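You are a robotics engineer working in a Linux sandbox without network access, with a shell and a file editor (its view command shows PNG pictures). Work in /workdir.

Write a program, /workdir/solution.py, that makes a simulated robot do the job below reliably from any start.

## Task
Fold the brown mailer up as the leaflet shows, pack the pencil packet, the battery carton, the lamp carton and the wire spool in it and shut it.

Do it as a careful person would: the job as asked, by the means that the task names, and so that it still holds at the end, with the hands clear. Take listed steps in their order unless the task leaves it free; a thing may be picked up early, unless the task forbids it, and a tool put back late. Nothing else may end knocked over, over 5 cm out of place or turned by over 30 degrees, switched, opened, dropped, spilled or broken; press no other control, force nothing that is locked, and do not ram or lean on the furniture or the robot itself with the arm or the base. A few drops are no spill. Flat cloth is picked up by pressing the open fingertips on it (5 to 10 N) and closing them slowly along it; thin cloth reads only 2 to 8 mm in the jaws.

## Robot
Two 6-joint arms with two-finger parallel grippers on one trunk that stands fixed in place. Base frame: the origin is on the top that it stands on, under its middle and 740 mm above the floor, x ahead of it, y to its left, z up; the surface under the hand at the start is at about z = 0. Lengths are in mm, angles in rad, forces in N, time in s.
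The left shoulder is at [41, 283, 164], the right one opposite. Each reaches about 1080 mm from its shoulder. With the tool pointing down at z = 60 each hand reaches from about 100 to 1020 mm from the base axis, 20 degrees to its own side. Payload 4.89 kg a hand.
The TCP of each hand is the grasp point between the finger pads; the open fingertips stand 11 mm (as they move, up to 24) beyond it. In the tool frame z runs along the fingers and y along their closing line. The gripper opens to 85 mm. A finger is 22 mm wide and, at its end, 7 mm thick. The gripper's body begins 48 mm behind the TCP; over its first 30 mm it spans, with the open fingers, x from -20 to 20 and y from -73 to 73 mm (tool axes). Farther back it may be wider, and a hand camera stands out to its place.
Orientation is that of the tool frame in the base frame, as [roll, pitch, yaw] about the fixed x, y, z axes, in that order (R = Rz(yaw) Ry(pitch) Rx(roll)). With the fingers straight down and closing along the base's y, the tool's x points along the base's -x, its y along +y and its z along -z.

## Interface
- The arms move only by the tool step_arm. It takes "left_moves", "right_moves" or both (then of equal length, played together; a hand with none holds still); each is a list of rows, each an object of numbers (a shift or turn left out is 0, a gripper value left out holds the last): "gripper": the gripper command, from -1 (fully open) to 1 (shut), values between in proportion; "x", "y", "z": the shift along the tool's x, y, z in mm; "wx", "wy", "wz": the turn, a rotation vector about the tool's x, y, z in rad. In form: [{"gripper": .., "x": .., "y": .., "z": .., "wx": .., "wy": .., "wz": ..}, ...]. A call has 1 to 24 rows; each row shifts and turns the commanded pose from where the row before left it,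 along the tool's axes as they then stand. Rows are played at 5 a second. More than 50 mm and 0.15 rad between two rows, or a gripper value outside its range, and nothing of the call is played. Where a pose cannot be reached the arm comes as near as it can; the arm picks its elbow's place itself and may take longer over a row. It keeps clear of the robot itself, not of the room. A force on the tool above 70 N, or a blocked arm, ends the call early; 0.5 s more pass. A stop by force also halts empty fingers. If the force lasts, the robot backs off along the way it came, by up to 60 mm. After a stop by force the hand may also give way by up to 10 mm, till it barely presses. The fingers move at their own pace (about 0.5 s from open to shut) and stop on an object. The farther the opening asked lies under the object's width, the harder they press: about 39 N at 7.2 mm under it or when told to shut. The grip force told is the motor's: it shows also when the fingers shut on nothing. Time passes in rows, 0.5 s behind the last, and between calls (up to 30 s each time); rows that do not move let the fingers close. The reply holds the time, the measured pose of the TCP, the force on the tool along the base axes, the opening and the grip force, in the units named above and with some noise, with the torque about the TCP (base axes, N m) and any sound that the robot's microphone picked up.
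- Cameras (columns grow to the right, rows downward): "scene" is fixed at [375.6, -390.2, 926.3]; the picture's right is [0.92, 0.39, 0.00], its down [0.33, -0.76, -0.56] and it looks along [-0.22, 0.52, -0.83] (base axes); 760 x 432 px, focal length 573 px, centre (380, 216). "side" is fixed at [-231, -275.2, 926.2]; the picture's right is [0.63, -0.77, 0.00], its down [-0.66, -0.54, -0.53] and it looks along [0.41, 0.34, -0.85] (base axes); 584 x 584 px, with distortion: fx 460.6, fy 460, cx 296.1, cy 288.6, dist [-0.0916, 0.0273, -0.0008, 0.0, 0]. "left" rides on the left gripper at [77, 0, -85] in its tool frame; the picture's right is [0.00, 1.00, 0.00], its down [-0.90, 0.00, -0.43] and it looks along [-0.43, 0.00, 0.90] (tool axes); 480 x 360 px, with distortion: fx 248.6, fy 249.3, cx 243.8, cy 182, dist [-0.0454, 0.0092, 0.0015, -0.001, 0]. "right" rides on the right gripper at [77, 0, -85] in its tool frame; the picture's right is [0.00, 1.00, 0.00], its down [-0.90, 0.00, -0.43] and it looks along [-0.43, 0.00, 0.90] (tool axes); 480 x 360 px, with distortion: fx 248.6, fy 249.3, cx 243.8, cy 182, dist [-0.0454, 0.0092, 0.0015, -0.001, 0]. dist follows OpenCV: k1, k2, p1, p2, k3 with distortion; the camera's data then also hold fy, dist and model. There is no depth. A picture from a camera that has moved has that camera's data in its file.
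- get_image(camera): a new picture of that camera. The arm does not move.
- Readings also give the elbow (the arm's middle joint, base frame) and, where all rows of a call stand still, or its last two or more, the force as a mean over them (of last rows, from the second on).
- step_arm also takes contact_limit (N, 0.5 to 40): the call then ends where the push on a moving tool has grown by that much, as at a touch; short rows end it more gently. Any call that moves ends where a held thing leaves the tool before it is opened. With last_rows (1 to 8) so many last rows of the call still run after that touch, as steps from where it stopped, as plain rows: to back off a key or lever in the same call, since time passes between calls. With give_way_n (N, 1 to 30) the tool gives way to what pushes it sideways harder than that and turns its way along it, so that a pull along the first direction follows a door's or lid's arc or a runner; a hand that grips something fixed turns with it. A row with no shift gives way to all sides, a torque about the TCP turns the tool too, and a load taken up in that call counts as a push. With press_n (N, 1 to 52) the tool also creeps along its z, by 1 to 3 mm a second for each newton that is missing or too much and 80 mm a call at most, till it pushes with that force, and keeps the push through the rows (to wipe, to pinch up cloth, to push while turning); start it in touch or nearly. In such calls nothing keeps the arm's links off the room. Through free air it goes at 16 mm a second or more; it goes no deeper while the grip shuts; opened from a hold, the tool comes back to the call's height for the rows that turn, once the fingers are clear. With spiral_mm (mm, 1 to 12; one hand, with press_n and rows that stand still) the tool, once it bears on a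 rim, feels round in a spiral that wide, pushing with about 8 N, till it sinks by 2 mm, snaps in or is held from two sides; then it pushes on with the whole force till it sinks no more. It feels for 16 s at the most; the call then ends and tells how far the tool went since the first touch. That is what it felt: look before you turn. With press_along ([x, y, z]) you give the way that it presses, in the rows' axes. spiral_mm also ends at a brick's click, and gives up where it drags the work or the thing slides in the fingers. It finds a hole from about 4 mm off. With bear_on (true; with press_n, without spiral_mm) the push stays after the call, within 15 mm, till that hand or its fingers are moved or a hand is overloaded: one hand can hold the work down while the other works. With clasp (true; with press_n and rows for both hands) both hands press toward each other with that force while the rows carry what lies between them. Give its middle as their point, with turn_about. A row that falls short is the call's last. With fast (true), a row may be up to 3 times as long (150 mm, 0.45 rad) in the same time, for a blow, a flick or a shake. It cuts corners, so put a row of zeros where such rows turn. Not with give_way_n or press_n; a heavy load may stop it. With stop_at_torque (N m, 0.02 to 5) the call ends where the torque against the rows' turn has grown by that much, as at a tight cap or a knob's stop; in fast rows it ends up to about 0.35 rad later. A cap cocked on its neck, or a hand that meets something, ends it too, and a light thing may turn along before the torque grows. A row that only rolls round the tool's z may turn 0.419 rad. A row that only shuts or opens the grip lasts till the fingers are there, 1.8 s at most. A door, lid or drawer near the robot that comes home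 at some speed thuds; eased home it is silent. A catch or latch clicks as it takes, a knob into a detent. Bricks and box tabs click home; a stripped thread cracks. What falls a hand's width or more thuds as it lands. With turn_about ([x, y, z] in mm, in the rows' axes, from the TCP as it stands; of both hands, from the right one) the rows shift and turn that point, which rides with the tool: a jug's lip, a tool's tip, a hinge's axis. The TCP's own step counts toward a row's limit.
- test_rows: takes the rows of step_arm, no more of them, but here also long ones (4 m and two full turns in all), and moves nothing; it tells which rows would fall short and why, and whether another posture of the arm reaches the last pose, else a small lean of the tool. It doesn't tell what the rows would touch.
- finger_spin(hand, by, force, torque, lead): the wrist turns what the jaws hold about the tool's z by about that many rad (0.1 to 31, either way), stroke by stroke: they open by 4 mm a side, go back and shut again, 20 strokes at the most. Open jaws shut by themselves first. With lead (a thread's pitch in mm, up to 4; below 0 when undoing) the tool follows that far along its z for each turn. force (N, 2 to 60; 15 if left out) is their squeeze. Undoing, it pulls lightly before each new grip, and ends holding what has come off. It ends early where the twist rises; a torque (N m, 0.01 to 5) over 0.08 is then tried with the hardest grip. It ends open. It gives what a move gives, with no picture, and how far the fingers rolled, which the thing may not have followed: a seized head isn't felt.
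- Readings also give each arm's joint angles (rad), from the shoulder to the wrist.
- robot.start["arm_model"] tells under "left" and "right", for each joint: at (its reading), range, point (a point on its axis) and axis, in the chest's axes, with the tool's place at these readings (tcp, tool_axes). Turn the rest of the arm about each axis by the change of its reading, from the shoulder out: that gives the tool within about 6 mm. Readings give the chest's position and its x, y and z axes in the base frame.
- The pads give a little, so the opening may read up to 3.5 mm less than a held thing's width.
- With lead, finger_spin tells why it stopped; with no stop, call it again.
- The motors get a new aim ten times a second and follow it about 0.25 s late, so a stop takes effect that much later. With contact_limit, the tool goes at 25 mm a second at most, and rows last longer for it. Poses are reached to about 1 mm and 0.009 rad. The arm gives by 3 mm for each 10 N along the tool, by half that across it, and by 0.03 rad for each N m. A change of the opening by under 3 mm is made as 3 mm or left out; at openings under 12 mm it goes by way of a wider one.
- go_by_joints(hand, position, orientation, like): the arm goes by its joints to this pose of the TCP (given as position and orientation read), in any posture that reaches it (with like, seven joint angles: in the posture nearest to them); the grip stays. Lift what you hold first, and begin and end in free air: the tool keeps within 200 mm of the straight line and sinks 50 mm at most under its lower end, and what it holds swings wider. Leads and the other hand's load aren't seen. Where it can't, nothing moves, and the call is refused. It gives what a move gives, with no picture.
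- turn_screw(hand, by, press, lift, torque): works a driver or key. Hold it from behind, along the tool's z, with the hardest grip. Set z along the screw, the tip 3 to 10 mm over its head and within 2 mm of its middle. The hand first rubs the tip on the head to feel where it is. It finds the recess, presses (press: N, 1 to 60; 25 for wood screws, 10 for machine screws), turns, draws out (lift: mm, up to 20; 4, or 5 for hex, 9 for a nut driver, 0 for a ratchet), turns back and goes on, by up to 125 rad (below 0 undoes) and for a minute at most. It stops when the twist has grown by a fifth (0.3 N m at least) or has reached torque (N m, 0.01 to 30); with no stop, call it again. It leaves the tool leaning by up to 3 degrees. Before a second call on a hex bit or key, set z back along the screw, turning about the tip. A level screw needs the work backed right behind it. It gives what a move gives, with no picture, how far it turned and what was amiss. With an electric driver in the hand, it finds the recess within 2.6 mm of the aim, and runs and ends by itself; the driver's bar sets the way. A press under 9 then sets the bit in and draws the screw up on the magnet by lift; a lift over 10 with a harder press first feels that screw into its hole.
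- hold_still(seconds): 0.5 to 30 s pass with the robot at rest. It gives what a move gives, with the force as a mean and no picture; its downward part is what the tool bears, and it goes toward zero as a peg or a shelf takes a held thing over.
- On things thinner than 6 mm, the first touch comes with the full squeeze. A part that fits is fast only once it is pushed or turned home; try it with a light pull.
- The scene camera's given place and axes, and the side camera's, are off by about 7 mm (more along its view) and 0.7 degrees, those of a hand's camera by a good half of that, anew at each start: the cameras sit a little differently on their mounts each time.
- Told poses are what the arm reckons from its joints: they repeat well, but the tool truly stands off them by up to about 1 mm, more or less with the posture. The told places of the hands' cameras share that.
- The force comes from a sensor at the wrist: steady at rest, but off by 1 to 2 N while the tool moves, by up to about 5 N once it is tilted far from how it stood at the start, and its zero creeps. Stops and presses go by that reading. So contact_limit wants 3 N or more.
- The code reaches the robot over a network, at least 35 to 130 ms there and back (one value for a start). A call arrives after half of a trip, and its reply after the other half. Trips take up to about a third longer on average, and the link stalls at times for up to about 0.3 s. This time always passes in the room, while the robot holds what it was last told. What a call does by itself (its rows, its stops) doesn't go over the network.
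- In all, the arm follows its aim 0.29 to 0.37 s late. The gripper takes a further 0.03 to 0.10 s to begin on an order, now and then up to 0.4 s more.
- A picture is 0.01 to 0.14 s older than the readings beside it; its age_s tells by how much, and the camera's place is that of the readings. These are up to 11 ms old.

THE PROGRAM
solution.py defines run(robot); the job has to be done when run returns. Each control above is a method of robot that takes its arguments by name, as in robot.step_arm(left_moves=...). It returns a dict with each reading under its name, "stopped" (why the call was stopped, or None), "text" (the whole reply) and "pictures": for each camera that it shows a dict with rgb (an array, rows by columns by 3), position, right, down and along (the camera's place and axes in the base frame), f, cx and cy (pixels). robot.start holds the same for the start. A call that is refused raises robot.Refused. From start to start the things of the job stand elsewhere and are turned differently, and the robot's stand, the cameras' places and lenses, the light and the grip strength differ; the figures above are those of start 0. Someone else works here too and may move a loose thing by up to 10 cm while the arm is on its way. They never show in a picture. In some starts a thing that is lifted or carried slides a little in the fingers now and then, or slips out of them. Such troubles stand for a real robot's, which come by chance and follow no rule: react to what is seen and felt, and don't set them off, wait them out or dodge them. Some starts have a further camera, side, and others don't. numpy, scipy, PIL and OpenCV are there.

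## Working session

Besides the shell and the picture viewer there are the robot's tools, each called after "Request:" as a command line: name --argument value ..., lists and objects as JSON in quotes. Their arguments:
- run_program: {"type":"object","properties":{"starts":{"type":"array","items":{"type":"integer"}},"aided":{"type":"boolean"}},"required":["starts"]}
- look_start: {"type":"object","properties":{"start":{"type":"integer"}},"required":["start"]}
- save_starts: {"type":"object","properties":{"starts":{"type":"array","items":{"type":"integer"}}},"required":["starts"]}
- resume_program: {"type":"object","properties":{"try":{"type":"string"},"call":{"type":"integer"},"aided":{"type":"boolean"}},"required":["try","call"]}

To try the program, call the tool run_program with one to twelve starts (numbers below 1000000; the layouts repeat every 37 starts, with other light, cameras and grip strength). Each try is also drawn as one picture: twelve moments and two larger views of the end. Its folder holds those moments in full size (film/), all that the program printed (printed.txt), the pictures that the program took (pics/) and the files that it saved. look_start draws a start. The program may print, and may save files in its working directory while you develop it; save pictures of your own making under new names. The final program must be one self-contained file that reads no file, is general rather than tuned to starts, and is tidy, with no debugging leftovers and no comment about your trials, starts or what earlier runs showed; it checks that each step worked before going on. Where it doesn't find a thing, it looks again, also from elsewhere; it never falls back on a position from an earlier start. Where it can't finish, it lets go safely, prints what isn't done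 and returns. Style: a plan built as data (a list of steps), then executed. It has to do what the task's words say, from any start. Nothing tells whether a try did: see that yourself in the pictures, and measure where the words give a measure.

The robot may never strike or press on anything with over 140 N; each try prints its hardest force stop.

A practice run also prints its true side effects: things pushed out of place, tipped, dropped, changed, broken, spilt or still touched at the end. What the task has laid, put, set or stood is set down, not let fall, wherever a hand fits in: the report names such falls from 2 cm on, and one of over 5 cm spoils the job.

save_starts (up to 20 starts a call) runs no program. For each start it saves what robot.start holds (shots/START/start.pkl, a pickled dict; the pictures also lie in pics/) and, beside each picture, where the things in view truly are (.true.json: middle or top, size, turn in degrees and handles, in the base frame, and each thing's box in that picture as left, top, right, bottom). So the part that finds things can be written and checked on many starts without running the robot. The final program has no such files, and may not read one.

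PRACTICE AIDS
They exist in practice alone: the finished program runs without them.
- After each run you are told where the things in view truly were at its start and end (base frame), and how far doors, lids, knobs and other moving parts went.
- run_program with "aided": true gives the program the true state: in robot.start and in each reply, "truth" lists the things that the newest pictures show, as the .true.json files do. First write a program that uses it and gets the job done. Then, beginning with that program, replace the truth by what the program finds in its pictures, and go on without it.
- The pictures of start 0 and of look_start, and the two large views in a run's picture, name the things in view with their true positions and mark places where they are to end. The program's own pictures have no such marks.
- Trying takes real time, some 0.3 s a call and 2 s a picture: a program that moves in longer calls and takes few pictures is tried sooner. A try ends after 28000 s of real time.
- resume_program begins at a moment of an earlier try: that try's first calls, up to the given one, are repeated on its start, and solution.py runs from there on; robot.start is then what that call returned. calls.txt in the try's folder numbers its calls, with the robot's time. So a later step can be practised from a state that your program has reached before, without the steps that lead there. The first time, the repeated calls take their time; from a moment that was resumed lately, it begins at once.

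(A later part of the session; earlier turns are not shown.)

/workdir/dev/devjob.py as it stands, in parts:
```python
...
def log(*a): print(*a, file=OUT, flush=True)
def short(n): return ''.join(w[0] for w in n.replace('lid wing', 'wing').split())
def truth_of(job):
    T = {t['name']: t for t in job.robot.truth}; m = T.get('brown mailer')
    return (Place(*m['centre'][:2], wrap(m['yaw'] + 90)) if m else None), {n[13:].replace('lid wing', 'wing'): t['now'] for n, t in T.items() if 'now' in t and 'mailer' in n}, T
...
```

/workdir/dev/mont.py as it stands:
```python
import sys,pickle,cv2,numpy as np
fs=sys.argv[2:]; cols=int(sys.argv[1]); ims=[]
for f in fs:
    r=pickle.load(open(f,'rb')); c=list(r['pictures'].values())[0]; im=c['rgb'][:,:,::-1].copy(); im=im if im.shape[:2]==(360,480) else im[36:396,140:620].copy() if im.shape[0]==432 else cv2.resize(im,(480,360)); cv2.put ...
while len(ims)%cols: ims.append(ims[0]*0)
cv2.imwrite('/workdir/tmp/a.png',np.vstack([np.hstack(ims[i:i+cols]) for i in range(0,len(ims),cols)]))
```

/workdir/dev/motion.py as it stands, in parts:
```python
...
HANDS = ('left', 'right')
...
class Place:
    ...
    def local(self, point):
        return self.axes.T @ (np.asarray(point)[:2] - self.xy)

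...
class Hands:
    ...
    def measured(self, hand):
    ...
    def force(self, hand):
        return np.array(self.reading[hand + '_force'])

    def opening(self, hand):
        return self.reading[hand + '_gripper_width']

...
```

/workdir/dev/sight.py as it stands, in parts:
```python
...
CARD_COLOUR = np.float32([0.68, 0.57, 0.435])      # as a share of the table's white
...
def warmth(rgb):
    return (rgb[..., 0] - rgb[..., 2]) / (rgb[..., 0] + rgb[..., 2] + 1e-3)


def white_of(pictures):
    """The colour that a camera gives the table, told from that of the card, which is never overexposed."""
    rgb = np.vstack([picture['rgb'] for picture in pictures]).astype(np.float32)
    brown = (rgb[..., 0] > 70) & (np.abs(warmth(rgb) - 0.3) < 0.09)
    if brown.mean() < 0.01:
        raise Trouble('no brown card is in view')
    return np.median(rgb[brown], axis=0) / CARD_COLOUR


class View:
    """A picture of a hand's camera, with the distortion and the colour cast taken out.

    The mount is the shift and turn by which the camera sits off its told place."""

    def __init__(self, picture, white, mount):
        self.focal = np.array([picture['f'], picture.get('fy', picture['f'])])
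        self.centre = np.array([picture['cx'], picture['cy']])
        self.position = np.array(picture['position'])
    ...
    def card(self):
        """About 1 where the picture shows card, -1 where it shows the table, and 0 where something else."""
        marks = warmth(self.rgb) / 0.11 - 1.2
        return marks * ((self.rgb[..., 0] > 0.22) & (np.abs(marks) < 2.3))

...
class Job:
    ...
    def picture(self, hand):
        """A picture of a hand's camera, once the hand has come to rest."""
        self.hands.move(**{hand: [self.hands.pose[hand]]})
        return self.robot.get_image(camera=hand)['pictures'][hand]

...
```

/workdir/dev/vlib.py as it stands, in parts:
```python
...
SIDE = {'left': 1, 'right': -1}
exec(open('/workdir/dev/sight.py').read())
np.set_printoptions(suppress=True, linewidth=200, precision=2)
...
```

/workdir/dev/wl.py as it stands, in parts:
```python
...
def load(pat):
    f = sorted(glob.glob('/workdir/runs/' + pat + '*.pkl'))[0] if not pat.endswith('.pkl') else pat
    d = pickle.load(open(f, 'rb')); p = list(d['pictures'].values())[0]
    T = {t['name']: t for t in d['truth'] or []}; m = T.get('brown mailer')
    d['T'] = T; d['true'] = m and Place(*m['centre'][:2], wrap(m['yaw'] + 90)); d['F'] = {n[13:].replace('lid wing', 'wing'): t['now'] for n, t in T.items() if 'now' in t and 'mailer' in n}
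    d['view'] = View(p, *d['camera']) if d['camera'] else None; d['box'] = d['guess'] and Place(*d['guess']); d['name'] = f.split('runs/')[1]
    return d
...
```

Request:
run_program --starts '[39,42,44,47]' --aided true

```text
start 39: the program ran to its end; ended at 131 s after 77 calls; force stops 0; side effects: none; picture: runs/090_start39/film.png
truly, at the start (base frame, mm): brown mailer middle [158.0, 210.0, 2.0], turned -99.0 degrees; pencil packet middle [211.0, -168.0, 13.0], turned -87.0 degrees; brown mailer inside top [162.0, 209.0, 3.0], turned -99.0 degrees; battery carton middle [149.0, -156.0, 14.0], turned -95.0 degrees; lamp carton middle [86.0, -178.0, 13.0], turned -84.0 degrees; wire spool middle [21.0, -159.0, 14.0], turned -90.0 degrees; mailer leaflet middle [551.0, 135.0, 133.0], turned -109.0 degrees; orange t-shirt middle [359.0, -441.0, 39.0], its own corners (two of the hem, then the upper outer ends) [[419.0, -417.0, 5.0], [368.0, -464.0, 5.0], [251.0, -431.0, 5.0], [334.0, -402.0, 5.0]], the middle of its top edge [343.0, -419.0, 80.0], 17% lying open; grey work board middle [555.0, 155.0, 700.0], turned -90.0 degrees; brown mailer tuck flap middle [420.0, 169.0, 2.0], turned to -0.0 degrees (shut 90.0, open 0.0); shirt tub middle [340.0, -455.0, 35.0], turned 0.0 degrees; calculator middle [620.0, -475.0, 10.0], turned -102.0 degrees; brown mailer lid middle [335.0, 182.0, 2.0], turned to -0.0 degrees (shut 90.0, open 0.0); brown mailer left lid wing middle [353.0, 291.0, 2.0], turned to 0.0 degrees (shut 90.0, open 0.0); small generator middle [475.0, 43.0, 723.0], turned 90.0 degrees; brown mailer right lid wing middle [319.0, 73.0, 2.0], turned to 0.0 degrees (shut 90.0, open 0.0)
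truly, at the end (base frame, mm): brown mailer middle [158.0, 210.0, 2.0], turned -99.0 degrees; pencil packet middle [211.0, -168.0, 13.0], turned -87.0 degrees; brown mailer inside top [162.0, 209.0, 3.0], turned -99.0 degrees; battery carton middle [149.0, -156.0, 14.0], turned -95.0 degrees; lamp carton middle [86.0, -178.0, 13.0], turned -84.0 degrees; wire spool middle [21.0, -159.0, 14.0], turned -90.0 degrees; brown mailer back wall middle [248.0, 196.0, 2.0], turned to -0.0 degrees (shut 90.0, open 0.0); brown mailer right back ear middle [227.0, 76.0, 2.0], turned to 0.0 degrees (shut 90.0, open 0.0); brown mailer right outer wall middle [138.0, 81.0, 2.0], turned to -0.0 degrees (shut 90.0, open 0.0); brown mailer lid middle [335.0, 182.0, 2.0], turned to -0.0 degrees (shut 90.0, open 0.0); brown mailer right lid wing middle [319.0, 73.0, 2.0], turned to 0.0 degrees (shut 90.0, open 0.0); brown mailer right wall top middle [133.0, 47.0, 2.0], turned to 0.0 degrees (shut 90.0, open 0.0); brown mailer left lid wing middle [353.0, 291.0, 2.0], turned to 0.0 degrees (shut 90.0, open 0.0); brown mailer right inner wall middle [127.0, 13.0, 2.0], turned to 0.0 degrees (shut 90.0, open 0.0); brown mailer front wall middle [69.0, 224.0, 2.0], turned to 0.0 degrees (shut 90.0, open 0.0); brown mailer left back ear middle [265.0, 316.0, 2.0], turned to 0.0 degrees (shut 90.0, open 0.0)
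truly, parts that move: brown mailer tuck flap turns from 90 (shut) to 0 (open) degrees: -0 at the start, -0 to -0 on the way, -0 at the end; brown mailer lid turns from 90 (shut) to 0 (open) degrees: -0 at the start, -0 to -0 on the way, -0 at the end; brown mailer left lid wing turns from 90 (shut) to 0 (open) degrees: 0 at the start, 0 to 0 on the way, 0 at the end; brown mailer right lid wing turns from 90 (shut) to 0 (open) degrees: 0 at the start, 0 to 0 on the way, 0 at the end; brown mailer back wall turns from 90 (shut) to 0 (open) degrees: -0 at the start, -0 to -0 on the way, -0 at the end; brown mailer left back ear turns from 90 (shut) to 0 (open) degrees: 0 at the start, 0 to 0 on the way, 0 at the end; brown mailer left outer wall turns from 90 (shut) to 0 (open) degrees: -0 at the start, -0 to -0 on the way, -0 at the end; brown mailer left wall top turns from 90 (shut) to 0 (open) degrees: 0 at the start, 0 to 0 on the way, 0 at the end
While trying to find the blank: the blank was not made out.
While trying to find the blank: the blank was not made out.
While trying to find the blank: the blank was not made out.

start 42: the program ran to its end; ended at 574 s after 365 calls; force stops 0; side effects: none; picture: runs/090_start42/film.png
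truly, at the start (base frame, mm): brown mailer middle [92.0, 197.0, 2.0], turned -116.0 degrees; pencil packet middle [227.0, -154.0, 13.0], turned -87.0 degrees; brown mailer inside top [96.0, 195.0, 3.0], turned -116.0 degrees; battery carton middle [165.0, -142.0, 14.0], turned -95.0 degrees; lamp carton middle [102.0, -164.0, 13.0], turned -84.0 degrees; wire spool middle [37.0, -146.0, 14.0], turned -90.0 degrees; mailer leaflet middle [536.0, 100.0, 133.0], turned -81.0 degrees; calculator middle [620.0, -475.0, 10.0], turned -102.0 degrees; orange t-shirt middle [359.0, -441.0, 39.0], its own corners (two of the hem, then the upper outer ends) [[419.0, -417.0, 5.0], [368.0, -464.0, 5.0], [251.0, -431.0, 5.0], [334.0, -402.0, 5.0]], the middle of its top edge [343.0, -419.0, 80.0], 17% lying open; shirt tub middle [340.0, -455.0, 35.0], turned 0.0 degrees; grey work board middle [555.0, 155.0, 700.0], turned -90.0 degrees; brown mailer left lid wing middle [302.0, 217.0, 2.0], turned to 0.0 degrees (shut 90.0, open 0.0); brown mailer tuck flap middle [329.0, 80.0, 2.0], turned to -0.0 degrees (shut 90.0, open 0.0)
truly, at the end (base frame, mm): brown mailer middle [157.0, 130.0, 56.0], turned -99.0 degrees; pencil packet middle [227.0, -154.0, 13.0], turned -87.0 degrees; brown mailer inside top [160.0, 129.0, 53.0], turned -99.0 degrees; battery carton middle [165.0, -142.0, 14.0], turned -95.0 degrees; lamp carton middle [102.0, -164.0, 13.0], turned -84.0 degrees; wire spool middle [37.0, -146.0, 14.0], turned -90.0 degrees; brown mailer front wall middle [159.0, 129.0, 129.0], turned to 76.3 degrees (shut 90.0, open 0.0); brown mailer left front ear middle [183.0, 245.0, 118.0], turned to 28.2 degrees (shut 90.0, open 0.0); brown mailer right front ear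 middle [158.0, 29.0, 107.0], turned to 81.2 degrees (shut 90.0, open 0.0); brown mailer right inner wall middle [203.0, 16.0, 83.0], turned to 75.2 degrees (shut 90.0, open 0.0); brown mailer left wall top middle [184.0, 292.0, 57.0], turned to 1.2 degrees (shut 90.0, open 0.0); brown mailer left outer wall middle [178.0, 258.0, 56.0], turned to 1.3 degrees (shut 90.0, open 0.0); brown mailer left inner wall middle [191.0, 326.0, 58.0], turned to 1.3 degrees (shut 90.0, open 0.0); brown mailer right outer wall middle [163.0, 11.0, 66.0], turned to 55.0 degrees (shut 90.0, open 0.0); brown mailer right wall top middle [187.0, -11.0, 77.0], turned to 31.4 degrees (shut 90.0, open 0.0); brown mailer left back ear middle [224.0, 226.0, 29.0], turned to 67.1 degrees (shut 90.0, open 0.0)
truly, parts that move: brown mailer left lid wing turns from 90 (shut) to 0 (open) degrees: 0 at the start, 0 to 0.2 on the way, 0.2 at the end; brown mailer tuck flap turns from 90 (shut) to 0 (open) degrees: -0 at the start, -42.4 to 103 on the way, 0.6 at the end; brown mailer left back ear turns from 90 (shut) to 0 (open) degrees: 0 at the start, -25.4 to 160.5 on the way, 67.1 at the end; brown mailer lid turns from 90 (shut) to 0 (open) degrees: -0 at the start, -57.8 to 89.1 on the way, -7.8 at the end; brown mailer right lid wing turns from 90 (shut) to 0 (open) degrees: 0 at the start, -3.2 to 0.2 on the way, -1.3 at the end; brown mailer left inner wall turns from 90 (shut) to 0 (open) degrees: 0 at the start, 0 to 1.3 on the way, 1.3 at the end; brown mailer back wall turns from 90 (shut) to 0 (open) degrees: -0 at the start, -0 to 146.9 on the way, 71.8 at the end; brown mailer left wall top turns from 90 (shut) to 0 (open) degrees: 0 at the start, 0 to 1.2 on the way, 1.2 at the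 end
While trying to fold the right side: the tabs of the right side did not click; the mailer was not found.
While trying to fold the right side: the mailer was not found; the mailer was not found.
While trying to fold the right side: the mailer was not found; the mailer was not found.

start 44: the program ran to its end; ended at 905 s after 541 calls; force stops 0; side effects: none; picture: runs/090_start44/film.png
truly, at the start (base frame, mm): brown mailer middle [95.0, 180.0, 2.0], turned -89.0 degrees; pencil packet middle [232.0, -182.0, 13.0], turned -86.0 degrees; brown mailer inside top [99.0, 180.0, 3.0], turned -89.0 degrees; battery carton middle [169.0, -171.0, 14.0], turned -94.0 degrees; lamp carton middle [107.0, -194.0, 13.0], turned -83.0 degrees; wire spool middle [41.0, -177.0, 14.0], turned -89.0 degrees; mailer leaflet middle [561.0, 144.0, 133.0], turned -84.0 degrees; orange t-shirt middle [359.0, -441.0, 39.0], its own corners (two of the hem, then the upper outer ends) [[419.0, -417.0, 5.0], [368.0, -464.0, 5.0], [251.0, -431.0, 5.0], [334.0, -402.0, 5.0]], the middle of its top edge [343.0, -419.0, 80.0], 17% lying open; shirt tub middle [340.0, -455.0, 35.0], turned 0.0 degrees; calculator middle [620.0, -475.0, 10.0], turned -102.0 degrees; brown mailer tuck flap middle [359.0, 187.0, 2.0], turned to -0.0 degrees (shut 90.0, open 0.0); grey work board middle [555.0, 155.0, 700.0], turned -90.0 degrees; brown mailer right lid wing middle [278.0, 74.0, 2.0], turned to 0.0 degrees (shut 90.0, open 0.0); brown mailer lid middle [274.0, 185.0, 2.0], turned to -0.0 degrees (shut 90.0, open 0.0); goods tray middle [137.0, -183.0, 6.0], turned -89.0 degrees
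truly, at the end (base frame, mm): brown mailer middle [275.0, 98.0, 2.0], turned -96.0 degrees; pencil packet middle [284.0, 157.0, 12.0], turned -4.0 degrees; brown mailer inside top [279.0, 98.0, 3.0], turned -96.0 degrees; battery carton middle [295.0, 40.0, 13.0], turned 5.0 degrees; lamp carton middle [296.0, 103.0, 12.0], turned -6.0 degrees; wire spool middle [245.0, 74.0, 13.0], turned -107.0 degrees; brown mailer right wall top middle [266.0, 4.0, 65.0], turned to 88.9 degrees (shut 90.0, open 0.0); brown mailer left wall top middle [284.0, 193.0, 64.0], turned to 94.0 degrees (shut 90.0, open 0.0); brown mailer right back ear middle [298.0, 1.0, 31.0], turned to 89.5 degrees (shut 90.0, open 0.0); brown mailer right lid wing middle [267.0, 11.0, 39.0], turned to 89.1 degrees (shut 90.0, open 0.0); brown mailer right outer wall middle [265.0, 0.0, 33.0], turned to 89.6 degrees (shut 90.0, open 0.0); brown mailer left back ear middle [316.0, 190.0, 31.0], turned to 89.5 degrees (shut 90.0, open 0.0); brown mailer left outer wall middle [285.0, 196.0, 33.0], turned to 89.6 degrees (shut 90.0, open 0.0); brown mailer left lid wing middle [284.0, 185.0, 39.0], turned to 89.1 degrees (shut 90.0, open 0.0); brown mailer right inner wall middle [266.0, 7.0, 34.0], turned to 90.4 degrees (shut 90.0, open 0.0); brown mailer left inner wall middle [284.0, 189.0, 33.0], turned to 85.3 degrees (shut 90.0, open 0.0)
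truly, parts that move: brown mailer tuck flap turns from 90 (shut) to 0 (open) degrees: -0 at the start, -42.7 to 116.7 on the way, 88.5 at the end; brown mailer right lid wing turns from 90 (shut) to 0 (open) degrees: 0 at the start, 0 to 172 on the way, 89.1 at the end; brown mailer lid turns from 90 (shut) to 0 (open) degrees: -0 at the start, -59.3 to 91.1 on the way, 91.1 at the end; brown mailer left lid wing turns from 90 (shut) to 0 (open) degrees: 0 at the start, -0.7 to 172 on the way, 89.1 at the end; brown mailer left back ear turns from 90 (shut) to 0 (open) degrees: 0 at the start, -26.8 to 172 on the way, 89.5 at the end; brown mailer back wall turns from 90 (shut) to 0 (open) degrees: -0 at the start, -0.1 to 147.3 on the way, 91.1 at the end; brown mailer right back ear turns from 90 (shut) to 0 (open) degrees: 0 at the start, -26.8 to 160.7 on the way, 89.5 at the end; brown mailer left outer wall turns from 90 (shut) to 0 (open) degrees: -0 at the start, -0.2 to 90.4 on the way, 89.6 at the end

start 47: the program ran to its end; ended at 656 s after 373 calls; force stops 0; side effects: none; picture: runs/090_start47/film.png
truly, at the start (base frame, mm): brown mailer middle [122.0, 227.0, 2.0], turned -87.0 degrees; pencil packet middle [224.0, -162.0, 13.0], turned -87.0 degrees; brown mailer inside top [126.0, 227.0, 3.0], turned -87.0 degrees; battery carton middle [162.0, -150.0, 14.0], turned -95.0 degrees; lamp carton middle [99.0, -172.0, 13.0], turned -84.0 degrees; wire spool middle [34.0, -154.0, 14.0], turned -90.0 degrees; mailer leaflet middle [539.0, 115.0, 133.0], turned -109.0 degrees; brown mailer tuck flap middle [386.0, 240.0, 2.0], turned to -0.0 degrees (shut 90.0, open 0.0); brown mailer lid middle [301.0, 236.0,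 2.0], turned to -0.0 degrees (shut 90.0, open 0.0); brown mailer right lid wing middle [307.0, 126.0, 2.0], turned to 0.0 degrees (shut 90.0, open 0.0); brown mailer left lid wing middle [296.0, 346.0, 2.0], turned to 0.0 degrees (shut 90.0, open 0.0); orange t-shirt middle [359.0, -441.0, 39.0], its own corners (two of the hem, then the upper outer ends) [[419.0, -417.0, 5.0], [368.0, -464.0, 5.0], [251.0, -431.0, 5.0], [334.0, -402.0, 5.0]], the middle of its top edge [343.0, -419.0, 80.0], 17% lying open; brown mailer back wall middle [212.0, 232.0, 2.0], turned to -0.0 degrees (shut 90.0, open 0.0); calculator middle [620.0, -475.0, 10.0], turned -102.0 degrees; shirt tub middle [340.0, -455.0, 35.0], turned 0.0 degrees; brown mailer right back ear middle [217.0, 110.0, 2.0], turned to 0.0 degrees (shut 90.0, open 0.0)
truly, at the end (base frame, mm): brown mailer middle [146.0, 61.0, 51.0], turned -84.0 degrees; pencil packet middle [224.0, -162.0, 13.0], turned -87.0 degrees; brown mailer inside top [150.0, 61.0, 48.0], turned -84.0 degrees; battery carton middle [162.0, -150.0, 14.0], turned -95.0 degrees; lamp carton middle [99.0, -172.0, 13.0], turned -84.0 degrees; wire spool middle [34.0, -154.0, 14.0], turned -90.0 degrees; brown mailer front wall middle [136.0, 59.0, 122.0], turned to 77.9 degrees (shut 90.0, open 0.0); brown mailer right front ear middle [164.0, -37.0, 103.0], turned to 82.1 degrees (shut 90.0, open 0.0); brown mailer right inner wall middle [214.0, -35.0, 88.0], turned to 74.8 degrees (shut 90.0, open 0.0); brown mailer left front ear middle [135.0, 174.0, 110.0], turned to 41.5 degrees (shut 90.0, open 0.0); brown mailer right wall top middle [208.0, -66.0, 81.0], turned to 32.7 degrees (shut 90.0, open 0.0); brown mailer right outer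 wall middle [181.0, -52.0, 65.0], turned to 56.9 degrees (shut 90.0, open 0.0); brown mailer left lid wing middle [285.0, 187.0, 20.0], turned to 0.1 degrees (shut 90.0, open 0.0); brown mailer right back ear middle [212.0, -31.0, 34.0], turned to 82.1 degrees (shut 90.0, open 0.0); brown mailer left inner wall middle [125.0, 259.0, 52.0], turned to 0.4 degrees (shut 90.0, open 0.0); brown mailer left wall top middle [128.0, 224.0, 51.0], turned to 0.3 degrees (shut 90.0, open 0.0)
truly, parts that move: brown mailer tuck flap turns from 90 (shut) to 0 (open) degrees: -0 at the start, -40.8 to 103 on the way, 0.5 at the end; brown mailer lid turns from 90 (shut) to 0 (open) degrees: -0 at the start, -59.4 to 88.5 on the way, -12 at the end; brown mailer right lid wing turns from 90 (shut) to 0 (open) degrees: 0 at the start, -2.1 to 0.2 on the way, -1.3 at the end; brown mailer left lid wing turns from 90 (shut) to 0 (open) degrees: 0 at the start, 0 to 0.2 on the way, 0.1 at the end; brown mailer back wall turns from 90 (shut) to 0 (open) degrees: -0 at the start, -0 to 147.8 on the way, 70.9 at the end; brown mailer right back ear turns from 90 (shut) to 0 (open) degrees: 0 at the start, -28.1 to 161 on the way, 82.1 at the end; brown mailer left back ear turns from 90 (shut) to 0 (open) degrees: 0 at the start, -28.1 to 158.6 on the way, 63.9 at the end; brown mailer right outer wall turns from 90 (shut) to 0 (open) degrees: -0 at the start, -0.1 to 99.1 on the way, 56.9 at the end
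While trying to fold the right side: the tabs of the right side did not click; the mailer was not found.
While trying to fold the right side: the mailer was not found; the mailer was not found.
While trying to fold the right side: the mailer was not found; the mailer was not found.
```

```bash
cd /workdir/dev; ./T 40 'TROUBLE|FAULT|FAILED|S27|at trouble' 200
```

```text
== 090_start39
TROUBLE 25 the blank was not made out [('find_blank', 711)] 
 39 at trouble (158 210|-9) L[0 0 0] R[0 0 0] w0/85
FAULT ['the blank was not made out']
TROUBLE 49 the blank was not made out [('find_blank', 711)] 
 81 at trouble (158 210|-9) L[0 0 0] R[0 0 0] w0/85
FAULT ['the blank was not made out']
TROUBLE 73 the blank was not made out [('find_blank', 711)] 
 123 at trouble (158 210|-9) L[0 0 0] R[0 0 0] w0/85
FAULT ['the blank was not made out']
S01 FAILED find the blank call 75 t129 F1
== 090_start42
TROUBLE 291 the tabs of the right side did not click [('fold_side', 1046), ('sink_side', 1021)] 
 489 at trouble (258 192|-13) riw=113 rfe=90 rbe=89 rwt=45 lfe=67 lbe=67 low=1 L[0 0 3] R[0 -1 0] w24/32
FAULT ['the tabs of the right side did not click']
TROUBLE 305 the mailer was not found [('check', 652), ('lk', 1465), ('look', 641)] 
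 506 at trouble (157 130|-9) lfe=28 lwt=1 liw=1 low=1 lbe=67 fw=76 rfe=81 riw=75 bw=72 L[0 -1 1] R[1 -1 1] w24/85
FAULT ['the mailer was not found']
TROUBLE 319 the mailer was not found [('fold_side', 1040), ('hold_floor', 925), ('lk', 1465)] 
 522 at trouble (157 130|-9) fw=76 lfe=28 rfe=81 riw=75 lwt=1 low=1 liw=1 row=55 rwt=31 lbe=67 L[0 0 0] R[0 -1 2] w24/85
FAULT ['the mailer was not found']
TROUBLE 333 the mailer was not found [('check', 652), ('lk', 1465), ('look', 641)] 
 538 at trouble (157 130|-9) fw=76 lfe=28 rfe=81 riw=75 lwt=1 low=1 liw=1 row=55 rwt=31 lbe=67 L[0 -1 0] R[1 -2 1] w24/85
FAULT ['the mailer was not found']
TROUBLE 347 the mailer was not found [('fold_side', 1040), ('hold_floor', 925), ('lk', 1465)] 
 553 at trouble (157 130|-9) fw=76 lfe=28 rfe=81 riw=75 lwt=1 low=1 liw=1 row=55 rwt=31 lbe=67 L[0 -1 0] R[1 -1 1] w24/85
FAULT ['the mailer was not found']
TROUBLE 361 the mailer was not found [('check', 652), ('lk', 1465), ('look', 641)] 
 569 at trouble (157 130|-9) fw=76 lfe=28 rfe=81 riw=75 lwt=1 low=1 liw=1 row=55 rwt=31 lbe=67 L[0 -1 0] R[-1 -2 1] w24/84
FAULT ['the mailer was not found']
S11 FAILED fold the right side call 363 t572 F33 row=0/55 rwt=0/31 riw=0/75
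== 090_start44
S27 ok take the hands away call 541 t905 F1
== 090_start47
TROUBLE 299 the tabs of the right side did not click [('fold_side', 1046), ('sink_side', 1021)] 
 555 at trouble (258 188|-14) riw=111 rfe=90 rbe=89 rwt=48 lbe=64 lfe=70 low=1 L[0 1 4] R[-1 0 0] w23/31
FAULT ['the tabs of the right side did not click']
TROUBLE 313 the mailer was not found [('check', 652), ('lk', 1465), ('look', 641)] 
 577 at trouble (146 61|6) lfe=42 fw=78 lbe=64 rfe=82 riw=75 rwt=33 L[0 0 0] R[-1 0 0] w24/85
FAULT ['the mailer was not found']
TROUBLE 327 the mailer was not found [('fold_side', 1040), ('hold_floor', 925), ('lk', 1465)] 
 595 at trouble (146 61|6) fw=78 rfe=82 riw=75 lfe=42 rwt=33 row=57 rbe=82 L[1 0 -1] R[-1 0 -1] w24/85
FAULT ['the mailer was not found']
TROUBLE 341 the mailer was not found [('check', 652), ('lk', 1465), ('look', 641)] 
 614 at trouble (146 61|6) fw=78 rfe=82 riw=75 rwt=33 lfe=42 row=57 rbe=82 L[0 0 -1] R[-1 0 -1] w24/85
FAULT ['the mailer was not found']
TROUBLE 355 the mailer was not found [('fold_side', 1040), ('hold_floor', 925), ('lk', 1465)] 
 631 at trouble (146 61|6) fw=78 rfe=82 riw=75 rwt=33 lfe=42 row=57 rbe=82 L[1 0 -1] R[-1 0 -1] w24/85
FAULT ['the mailer was not found']
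TROUBLE 369 the mailer was not found [('check', 652), ('lk', 1465), ('look', 641)] 
 650 at trouble (146 61|6) fw=78 rfe=82 riw=75 lfe=42 rwt=33 row=57 rbe=82 L[1 0 -1] R[0 0 0] w24/85
FAULT ['the mailer was not found']
S11 FAILED fold the right side call 371 t654 F34 row=91/57 rwt=90/33 riw=90/75
```

```bash
cd /workdir/dev; for s in 42 47 44; do ./T 200 'look|^S' 130 090_start$s | sed -n '/S05/,/S11/p' | grep -v "^S0[5789]"; done; python3 mont.py 3 ../runs/090_start39/0{0,1,2}*.pkl 2>/dev/null; ls ../runs/090_start39/*.pkl | head -7
```

```text
 look 141 r beside (259 192|-13) moved [0.2 0.4 0.3] err [-0.1 -1.7 -0.5] n143/0.83 x6 fw=76
S06 ok fold the front wall call 141 t223 F36 fw=76/75
 look 144 r beside (259 192|-13) moved [0.2 0.2 -0 ] err [0.1 -1.5 -0.5] n146/0.84 x2
 look 152 r beside (259 192|-13) moved [-0.1 -0.1 0 ] err [0 -1.6 -0.4] n143/0.84 x2
 look 160 r beside (259 192|-13) moved [0 0.1 0.1] err [0.1 -1.6 -0.4] n134/0.82 x6 rfe=85
 look 168 r beside (259 192|-13) moved [0.1 -0.2 -0 ] err [0.2 -1.8 -0.4] n159/0.89 x6 rbe=82
 look 171 l beside (259 194|-13) moved [0.2 1.9 0.1] err [0.4 0.2 -0.3] n144/0.86 x2
 look 178 l beside (260 194|-13) moved [0.2 0 0.1] err [0.6 0.2 -0.2] n133/0.82 x2
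 look 186 l beside (260 194|-13) moved [0.3 0.1 0 ] err [0.9 0.2 -0.2] n146/0.87 x6 lfe=85
 look 194 l beside (260 194|-13) moved [-0.1 -0.1 -0.1] err [0.8 0.2 -0.3] n167/0.91 x6 lbe=83
S10 ok fold the left back ear call 194 t327 F30 lbe=87/81
 look 197 r beside (259 192|-13) moved [-0.6 -2.2 -0.2] err [0.2 -2.1 -0.5] n146/0.87 x2
 look 205 r beside (258 192|-13) moved [-0.7 0.1 0.1] err [0.4 -1.8 -0.3] n159/0.90 x2
 look 305 r beside (258 193|-13) moved [0 0 0] err [90.1 77.9 -4.3] n106/0.37 x24 row=0 rwt=0 riw=0
TROUBLE 305 the mailer was not found [('check', 652), ('lk', 1465), ('look', 641)] 
 look 319 r beside (258 193|-13) moved [0 0 0] err [90.1 77.9 -4.3] n104/0.40 x8
 look 333 r beside (258 193|-13) moved [0 0 0] err [90.1 77.9 -4.3] n111/0.39 x24 row=0 rwt=0 riw=0
TROUBLE 333 the mailer was not found [('check', 652), ('lk', 1465), ('look', 641)] 
 look 347 r beside (258 193|-13) moved [0 0 0] err [90.1 77.9 -4.3] n102/0.40 x8
 look 361 r beside (258 193|-13) moved [0 0 0] err [90.1 77.9 -4.3] n108/0.37 x24 row=0 rwt=0 riw=0
TROUBLE 361 the mailer was not found [('check', 652), ('lk', 1465), ('look', 641)] 
S11 FAILED fold the right side call 363 t572 F33 row=0/55 rwt=0/31 riw=0/75
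 look 146 r beside (260 191|-14) moved [0.3 -0.1 0.4] err [0.7 -0.3 -0.5] n150/0.89 x6 fw=77
S06 ok fold the front wall call 146 t261 F38 fw=77/76
 look 149 r beside (260 191|-14) moved [-0 -0 0] err [0.7 -0.3 -0.5] n150/0.88 x2
 look 157 r beside (259 191|-13) moved [-0.3 -0.1 0.1] err [0.4 -0.4 0.6] n145/0.86 x2
 look 165 r beside (260 191|-14) moved [0.4 0.5 -0.1] err [0.8 0.1 0.5] n133/0.84 x6 rfe=84
 look 173 r beside (260 191|-14) moved [0.2 -0 -0.1] err [1.1 0.1 0.4] n161/0.94 x6 rbe=82
 look 176 l beside (257 192|-14) moved [-3.1 0.4 -0 ] err [-2 0.5 -0.6] n139/0.86 x2
 look 184 l beside (257 192|-14) moved [-0 0.2 -0 ] err [-2 0.7 -0.6] n123/0.83 x2
 look 192 l beside (258 192|-14) moved [0.4 -0 0 ] err [-1.7 0.7 -0.6] n120/0.86 x6 lfe=85
 look 200 l beside (257 192|-14) moved [-0.1 -0.1 0 ] err [-1.8 0.6 -0.6] n145/0.92 x6 lbe=83
S10 ok fold the left back ear call 200 t375 F29 lbe=79/81
 look 203 r beside (260 190|-14) moved [2.7 -1.1 0 ] err [0.7 0.5 -0.6] n154/0.92 x2
 look 210 r beside (260 190|-14) moved [-0.1 -0 0.1] err [0.5 0.5 -0.5] n162/0.94 x2
 look 313 r beside (270 120|-6) moved [26.1 -65.8 7.9] err [129 45.6 -11.7] n112/0.32 x24 row=91 rwt=90 riw=90
TROUBLE 313 the mailer was not found [('check', 652), ('lk', 1465), ('look', 641)] 
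 look 327 r beside (270 120|-6) moved [0 0 0] err [129 45.6 -11.7] n86/0.29 x8
 look 341 r beside (270 120|-6) moved [0 0 0] err [129 45.6 -11.7] n107/0.35 x24 row=91 rwt=90 riw=90
TROUBLE 341 the mailer was not found [('check', 652), ('lk', 1465), ('look', 641)] 
 look 355 r beside (270 120|-6) moved [0 0 0] err [129 45.6 -11.7] n69/0.25 x8
 look 369 r beside (270 120|-6) moved [0 0 0] err [129 45.6 -11.7] n54/0.21 x24 row=91 rwt=90 riw=90
TROUBLE 369 the mailer was not found [('check', 652), ('lk', 1465), ('look', 641)] 
S11 FAILED fold the right side call 371 t654 F34 row=91/57 rwt=90/33 riw=90/75
 look 136 r beside (260 189|-10) moved [0.6 0.6 0.5] err [0.3 -0.1 0.3] n131/0.79 x6 fw=77
S06 ok fold the front wall call 136 t234 F40 fw=77/75
 look 139 r beside (260 189|-10) moved [-0.4 -0.2 0.1] err [-0 -0.3 0.3] n132/0.80 x2
 look 146 r beside (260 189|-10) moved [-0.1 -0 0 ] err [-0.2 -0.3 0.4] n130/0.78 x2
 look 154 r beside (260 189|-10) moved [0.6 0.2 0.1] err [0.4 -0.1 0.5] n123/0.78 x6 rfe=84
 look 162 r beside (261 188|-10) moved [0.4 -0.4 -0.2] err [0.9 -0.5 0.3] n138/0.84 x6 rbe=82
 look 165 l beside (259 190|-10) moved [-2.3 1.4 0.1] err [-0.4 1.1 0.4] n126/0.76 x2
 look 173 l beside (259 190|-10) moved [0.3 -0.3 0 ] err [-0.1 0.8 0.5] n118/0.75 x2
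 look 181 l beside (259 190|-10) moved [-0 0.1 0 ] err [-1.2 0.8 0.5] n123/0.77 x6 lfe=84
 look 189 l beside (259 190|-10) moved [0 0.2 -0 ] err [-1 -0.1 0.5] n136/0.85 x6 lbe=83
S10 ok fold the left back ear call 189 t340 F31 lbe=79/81
 look 192 r beside (260 188|-10) moved [1.5 -1.7 -0.2] err [1.3 -0.5 0.3] n147/0.92 x2
 look 199 r beside (260 188|-10) moved [-0.4 -0.4 0.1] err [0.9 -0.9 -0.6] n150/0.89 x2
 look 267 r beside (260 184|-10) moved [0.4 -3.9 -0.2] err [1.7 -0.3 0.2] n165/0.91 x6 row=91 rwt=90 riw=90
S11 ok fold the right side call 267 t481 F34 row=90/- rwt=90/90 riw=90/- click, click
../runs/090_start39/007_l_s01.pkl
../runs/090_start39/010_l_s01.pkl
../runs/090_start39/013_l_s01.pkl
../runs/090_start39/019_r_s01.pkl
../runs/090_start39/022_r_s01.pkl
../runs/090_start39/025_r_s01.pkl
../runs/090_start39/031_l_s01.pkl
```

View /workdir/tmp/a.png

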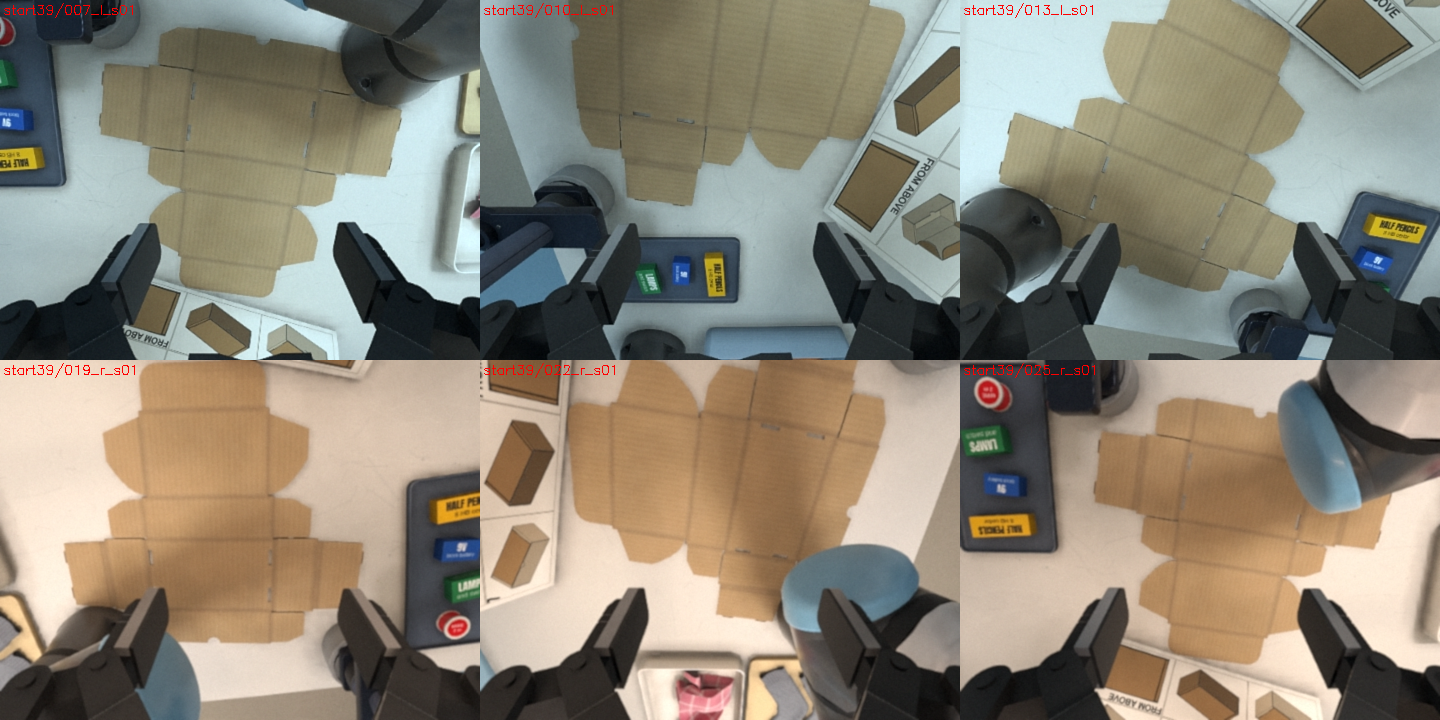

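```bash
cd /workdir/dev; python3 - <<'E'
s=open('sight.py').read()
a=s.index('def white_of'); b=s.index('class View')
s=s[:a]+'''def white_of(pictures):
    """The colour that a camera gives the table, told from that of the card, which is never overexposed."""
    rgb = np.vstack([picture['rgb'] for picture in pictures]).astype(np.float32)
    rgb = rgb[(rgb[..., 0] > 70) & (np.abs(warmth(rgb) - 0.15) < 0.35)]
    levels = (360 * (warmth(rgb) + 0.2)).astype(np.uint8)
    brown = levels > cv2.threshold(levels[None], 0, 1, cv2.THRESH_OTSU)[0]
    return np.median(rgb[brown], axis=0) / CARD_COLOUR


'''+s[b:]
open('sight.py','w').write(s)
E
cat > w2.py <<'E'
from wl import *
import os
for r in sorted(glob.glob('/workdir/runs/'+sys.argv[1]+'*')):
    fs=sorted(glob.glob(r+'/*s01.pkl'))[:6]
    if len(fs)<6: continue
    ds=[pickle.load(open(f,'rb')) for f in fs]
    views={};out=[]
    for k,hand in enumerate(HANDS):
        ps=[d['pictures'][hand] for d in ds[3*k:3*k+3]]; w=white_of(ps); views[hand]=[View(p,w,np.zeros(6)) for p in ps]
        c=np.concatenate([v.card().ravel() for v in views[hand]]); out+=[w, 'card %.2f table %.2f'%(np.median(c[c>0.1]),np.median(c[c<-0.1]))]
    print(r[-12:],*out)
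E
python3 w2.py 0
cat > extra.py <<'E'
def BEFORE(job):
    mv = job.hands.move
    def move(*a, **k):
        try: return mv(*a, **k)
        finally:
            import inspect
            b, F, T = truth_of(job); h = job.hands; fr = inspect.stack()[1]
            if fr.function in WATCH: log(' ', job.robot.calls, fr.function[:8], *['%s%s' % (x[0].upper(), np.r_[job.box.local(h.measured(x)), h.measured(x)[2]].round().astype(int)) for x in k if x in HANDS], *['%s=%.0f' % (short(n), F[n]) for n in FOLDS if n in F], *['F%s' % (np.r_[job.box.axes.T @ h.force(x)[:2], h.force(x)[2]].round().astype(int)) for x in HANDS], 'w%.0f/%.0f' % (h.opening('left'), h.opening('right')), b and np.r_[job.box.local(b.xy), b.angle - job.box.angle])
    job.hands.move = move
WATCH = ('raise_side', 'square_walls', 'ease_walls', 'sink_side', 'let_go')
FOLDS = ('front wall', 'back wall', 'right outer wall', 'right wall top', 'right inner wall')
E
./mk dev 090_start42 s10 12
```

```text
/087_start15 [194.1 184.2 165.5] card 0.77 table -1.12 [264.7 263.2 255.2] card 0.87 table -0.83
/090_start39 [197.1 224.6 227.6] card 0.78 table -1.07 [252.9 233.3 216.1] card 0.84 table -1.06
/090_start42 [189.7 182.5 172.4] card 0.77 table -1.10 [219.1 210.5 188.5] card 0.81 table -1.07
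/090_start44 [222.1 214.  197.7] card 0.75 table -1.13 [223.5 221.1 213.8] card 0.86 table -0.97
/090_start47 [208.8 196.5 179.3] card 0.77 table -1.12 [223.5 214.  197.7] card 0.84 table -0.99S10 ok fold the left back ear call 194 t327 F30 lbe=87/81
```

Request:
resume_program --try "090_start42" --call 194 --aided true

```text
start 42: the program ran to its end; ended at 570 s after 179 calls; force stops 0; side effects: none; picture: runs/091_start42/film.png
truly, at the start (base frame, mm): brown mailer middle [92.0, 197.0, 2.0], turned -116.0 degrees; pencil packet middle [227.0, -154.0, 13.0], turned -87.0 degrees; brown mailer inside top [96.0, 195.0, 3.0], turned -116.0 degrees; battery carton middle [165.0, -142.0, 14.0], turned -95.0 degrees; lamp carton middle [102.0, -164.0, 13.0], turned -84.0 degrees; wire spool middle [37.0, -146.0, 14.0], turned -90.0 degrees; mailer leaflet middle [536.0, 100.0, 133.0], turned -81.0 degrees; calculator middle [620.0, -475.0, 10.0], turned -102.0 degrees; orange t-shirt middle [359.0, -441.0, 39.0], its own corners (two of the hem, then the upper outer ends) [[419.0, -417.0, 5.0], [368.0, -464.0, 5.0], [251.0, -431.0, 5.0], [334.0, -402.0, 5.0]], the middle of its top edge [343.0, -419.0, 80.0], 17% lying open; shirt tub middle [340.0, -455.0, 35.0], turned 0.0 degrees; grey work board middle [555.0, 155.0, 700.0], turned -90.0 degrees; brown mailer left lid wing middle [302.0, 217.0, 2.0], turned to 0.0 degrees (shut 90.0, open 0.0); brown mailer tuck flap middle [329.0, 80.0, 2.0], turned to -0.0 degrees (shut 90.0, open 0.0)
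truly, at the end (base frame, mm): brown mailer middle [150.0, 143.0, 54.0], turned -101.0 degrees; pencil packet middle [227.0, -154.0, 13.0], turned -87.0 degrees; brown mailer inside top [153.0, 142.0, 51.0], turned -101.0 degrees; battery carton middle [165.0, -142.0, 14.0], turned -95.0 degrees; lamp carton middle [102.0, -164.0, 13.0], turned -84.0 degrees; wire spool middle [37.0, -146.0, 14.0], turned -90.0 degrees; brown mailer front wall middle [146.0, 144.0, 127.0], turned to 75.8 degrees (shut 90.0, open 0.0); brown mailer left front ear middle [181.0, 249.0, 111.0], turned to 55.1 degrees (shut 90.0, open 0.0); brown mailer right front ear middle [142.0, 44.0, 107.0], turned to 81.2 degrees (shut 90.0, open 0.0); brown mailer right inner wall middle [189.0, 30.0, 86.0], turned to 71.3 degrees (shut 90.0, open 0.0); brown mailer right wall top middle [172.0, 3.0, 80.0], turned to 34.3 degrees (shut 90.0, open 0.0); brown mailer left outer wall middle [176.0, 270.0, 54.0], turned to 0.5 degrees (shut 90.0, open 0.0); brown mailer left wall top middle [183.0, 305.0, 55.0], turned to 0.8 degrees (shut 90.0, open 0.0); brown mailer right outer wall middle [150.0, 25.0, 66.0], turned to 56.6 degrees (shut 90.0, open 0.0); brown mailer left inner wall middle [191.0, 338.0, 55.0], turned to 0.9 degrees (shut 90.0, open 0.0); brown mailer left back ear middle [225.0, 234.0, 29.0], turned to 69.1 degrees (shut 90.0, open 0.0)
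truly, parts that move: brown mailer left lid wing turns from 90 (shut) to 0 (open) degrees: 0 at the start, 0 to 0.9 on the way, 0.9 at the end; brown mailer tuck flap turns from 90 (shut) to 0 (open) degrees: -0 at the start, -42.4 to 103 on the way, 0.6 at the end; brown mailer left back ear turns from 90 (shut) to 0 (open) degrees: 0 at the start, -25.4 to 160.5 on the way, 69.1 at the end; brown mailer lid turns from 90 (shut) to 0 (open) degrees: -0 at the start, -57.8 to 89.1 on the way, -6.9 at the end; brown mailer right lid wing turns from 90 (shut) to 0 (open) degrees: 0 at the start, 0 to 1.3 on the way, 1.3 at the end; brown mailer left inner wall turns from 90 (shut) to 0 (open) degrees: 0 at the start, 0 to 0.9 on the way, 0.9 at the end; brown mailer back wall turns from 90 (shut) to 0 (open) degrees: -0 at the start, -0 to 146.9 on the way, 67.1 at the end; brown mailer left wall top turns from 90 (shut) to 0 (open) degrees: 0 at the start, 0 to 0.8 on the way, 0.8 at the end
While trying to fold the right side: the edge of the card was not felt; the right outer wall stands at -0 degrees; the right wall top stands at 1 degrees; the right inner wall stands at 2 degrees.
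While trying to fold the right side: the tabs of the right side did not click; the mailer was not found.
While trying to fold the right side: the mailer was not found; the mailer was not found.
```

```bash
cd /workdir/dev; ./T 200 . 130 | head -50
```

```text
== 091_start42
 look 197 r beside (259 192|-14) moved [-0.6 -2.3 -0.3] err [0.2 -2.1 -0.5] n147/0.88 x2
 look 204 r beside (258 192|-13) moved [-1 0.1 0.2] err [0.2 -1.8 -0.3] n159/0.90 x2
TROUBLE 223 the edge of the card was not felt [('fold_side', 1043), ('raise_side', 976), ('rub_up', 764)] 
 362 at trouble (258 194|-13) riw=2 rwt=-2 lbe=81 lfe=82 bw=64 fw=71 rfe=81 L[-1 0 28] R[0 -1 0] w0/0
 224 let_go L[2 48 93] fw=71 bw=64 row=0 rwt=-2 riw=2 F[-1 0 0] F[1 -1 0] w0/0 [-0.2 1.8 0.3]
 225 let_go R[0 -227 103] fw=71 bw=64 row=0 rwt=-2 riw=2 F[0 0 0] F[1 -1 0] w0/0 [-0.2 1.8 0.3]
FAULT ['the edge of the card was not felt']
 look 228 r beside (258 193|-13) moved [0.2 0.7 -0 ] err [0.3 -1.1 -0.4] n166/0.90 x6 row=-0 rwt=1 riw=2
FAULT ['the right outer wall stands at -0 degrees', 'the right wall top stands at 1 degrees', 'the right inner wall stands at 2 de
 look 231 r beside (258 193|-13) moved [-0 -0 0] err [0.3 -1.1 -0.3] n166/0.90 x2
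 look 237 r beside (258 193|-13) moved [-0 -0.1 0 ] err [0.3 -1.2 -0.3] n158/0.89 x2
 256 raise_si R[0 -208 39] fw=71 bw=64 row=8 rwt=12 riw=36 F[-2 1 29] F[0 -3 2] w0/0 [-0.3 0.9 0.3]
 257 raise_si R[0 -201 36] fw=71 bw=64 row=10 rwt=11 riw=34 F[-1 1 29] F[0 -3 1] w0/0 [-0.3 0.9 0.3]
 258 raise_si R[0 -196 30] fw=71 bw=64 row=12 rwt=10 riw=33 F[-1 1 29] F[-1 -3 1] w0/0 [-0.3 0.9 0.3]
 259 raise_si R[0 -190 22] fw=71 bw=64 row=6 rwt=13 riw=41 F[-1 1 29] F[1 -4 3] w0/0 [-0.3 0.9 0.3]
 260 raise_si R[0 -181 41] fw=71 bw=64 row=22 rwt=10 riw=32 F[-1 1 29] F[1 -4 1] w0/0 [-0.3 0.9 0.3]
 261 raise_si R[0 -167 57] fw=71 bw=64 row=40 rwt=6 riw=25 F[-1 1 29] F[0 -2 1] w0/0 [-0.3 0.9 0.3]
 262 raise_si R[0 -153 68] fw=71 bw=64 row=52 rwt=6 riw=24 F[-1 1 29] F[-1 -3 0] w0/0 [-0.3 0.9 0.3]
 263 raise_si R[0 -133 78] fw=71 bw=64 row=65 rwt=5 riw=23 F[-1 1 29] F[1 -3 1] w0/0 [-0.3 0.9 0.3]
 264 raise_si R[-1 -125 77] fw=70 bw=63 row=81 rwt=5 riw=24 F[-1 1 29] F[1 -3 2] w0/40 [-0.3 0.9 0.3]
 265 raise_si R[-1 -99 76] fw=70 bw=63 row=96 rwt=7 riw=25 F[-1 1 29] F[1 -4 2] w0/43 [-0.3 0.9 0.3]
 266 raise_si R[0 -82 71] fw=68 bw=63 row=100 rwt=14 riw=36 F[-1 1 29] F[2 -3 3] w0/40 [-0.3 0.9 0.3]
 267 raise_si R[-1 -82 63] fw=67 bw=62 row=101 rwt=34 riw=41 F[-1 1 29] F[1 -2 6] w0/40 [-0.3 0.9 0.3]
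 268 square_w L[-2 104 84] row=100 rwt=36 riw=41 F[-1 -1 0] F[1 -2 5] w85/40 [-0.3 0.9 0.3]
 269 square_w L[-1 104 58] row=97 rwt=42 riw=40 F[-1 1 14] F[1 -3 4] w88/40 [-0.3 0.9 0.3]
 270 square_w L[-1 104 43] row=90 rwt=52 riw=37 F[0 0 10] F[0 -1 3] w28/40 [-0.3 0.9 0.3]
 271 ease_wal L[-1 105 42] row=90 rwt=52 riw=37 F[-3 2 22] F[1 -1 3] w28/40 [-0.3 0.9 0.3]
 272 ease_wal L[-1 105 42] row=90 rwt=52 riw=37 F[-5 0 26] F[1 -1 3] w28/40 [-0.3 0.9 0.3]
 273 sink_sid R[-1 -85 29] row=90 rwt=66 riw=86 F[-4 1 26] F[0 0 3] w28/30 [-0.3 0.9 0.3]
 274 sink_sid R[-1 -84 18] row=90 rwt=65 riw=92 F[-4 2 26] F[1 0 2] w28/30 [-0.3 0.9 0.3]
 275 sink_sid R[-1 -86 17] row=90 rwt=64 riw=96 F[-4 2 26] F[1 0 0] w28/27 [-0.3 0.9 0.3]
 276 sink_sid R[-1 -88 17] row=90 rwt=64 riw=102 F[-4 2 25] F[-1 1 1] w28/21 [-0.3 0.9 0.3]
 277 sink_sid R[-1 -91 16] row=90 rwt=64 riw=108 F[-4 1 25] F[0 -2 1] w28/16 [-0.3 0.9 0.3]
 278 sink_sid R[-1 -93 17] row=90 rwt=64 riw=115 F[-3 2 25] F[0 3 1] w28/9 [0.4 2.1 0.3]
 279 sink_sid R[-1 -95 17] row=90 rwt=64 riw=114 F[-3 1 25] F[1 1 1] w28/14 [0.4 2.1 0.3]
 281 sink_sid R[-1 -95 6] row=90 rwt=62 riw=117 F[-2 0 25] F[-1 -2 7] w28/9 [0.9 0.2 0.3]
 282 sink_sid R[-1 -95 7] row=90 rwt=62 riw=117 F[-1 3 25] F[1 0 0] w28/9 [0.9 0.2 0.3]
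 284 sink_sid R[-1 -87 8] row=89 rwt=57 riw=105 F[-2 1 24] F[0 0 1] w28/31 [0.9 0.2 0.3]
 285 ease_wal L[0 104 42] row=89 rwt=56 riw=105 F[0 2 22] F[0 0 0] w28/31 [0.9 0.2 0.3]
 286 ease_wal L[0 104 42] row=89 rwt=56 riw=105 F[0 2 22] F[0 0 0] w28/31 [0.9 0.2 0.3]
 287 sink_sid R[-1 -85 17] row=89 rwt=54 riw=103 F[0 2 22] F[1 -1 1] w28/31 [0.9 0.2 0.3]
 288 sink_sid R[-1 -87 17] row=90 rwt=53 riw=109 F[0 2 22] F[0 -2 1] w28/25 [0.9 0.2 0.3]
 291 sink_sid R[0 -88 17] row=89 rwt=55 riw=110 F[0 0 7] F[-1 -2 2] w27/22 [0.7 1.2 0.3]
 292 sink_sid R[0 -90 16] row=90 rwt=56 riw=116 F[0 0 7] F[1 0 1] w27/18 [0.2 3.1 0.3]
 293 sink_sid R[0 -95 16] row=90 rwt=59 riw=121 F[0 0 7] F[0 -1 1] w28/9 [0.9 0.2 0.3]
 294 sink_sid R[0 -94 16] row=90 rwt=58 riw=118 F[0 0 8] F[0 1 1] w26/14 [-0.1 -0.1 0.3]
 296 sink_sid R[0 -95 9] row=90 rwt=61 riw=118 F[0 1 8] F[-1 -6 17] w26/9 [0.9 0.2 0.3]
 297 sink_sid R[0 -95 9] row=90 rwt=61 riw=118 F[0 1 8] F[2 -2 5] w26/9 [0.9 0.2 0.3]
 299 sink_sid R[0 -87 8] row=89 rwt=53 riw=107 F[0 0 8] F[0 -1 1] w26/32 [0.9 0.2 0.3]
```

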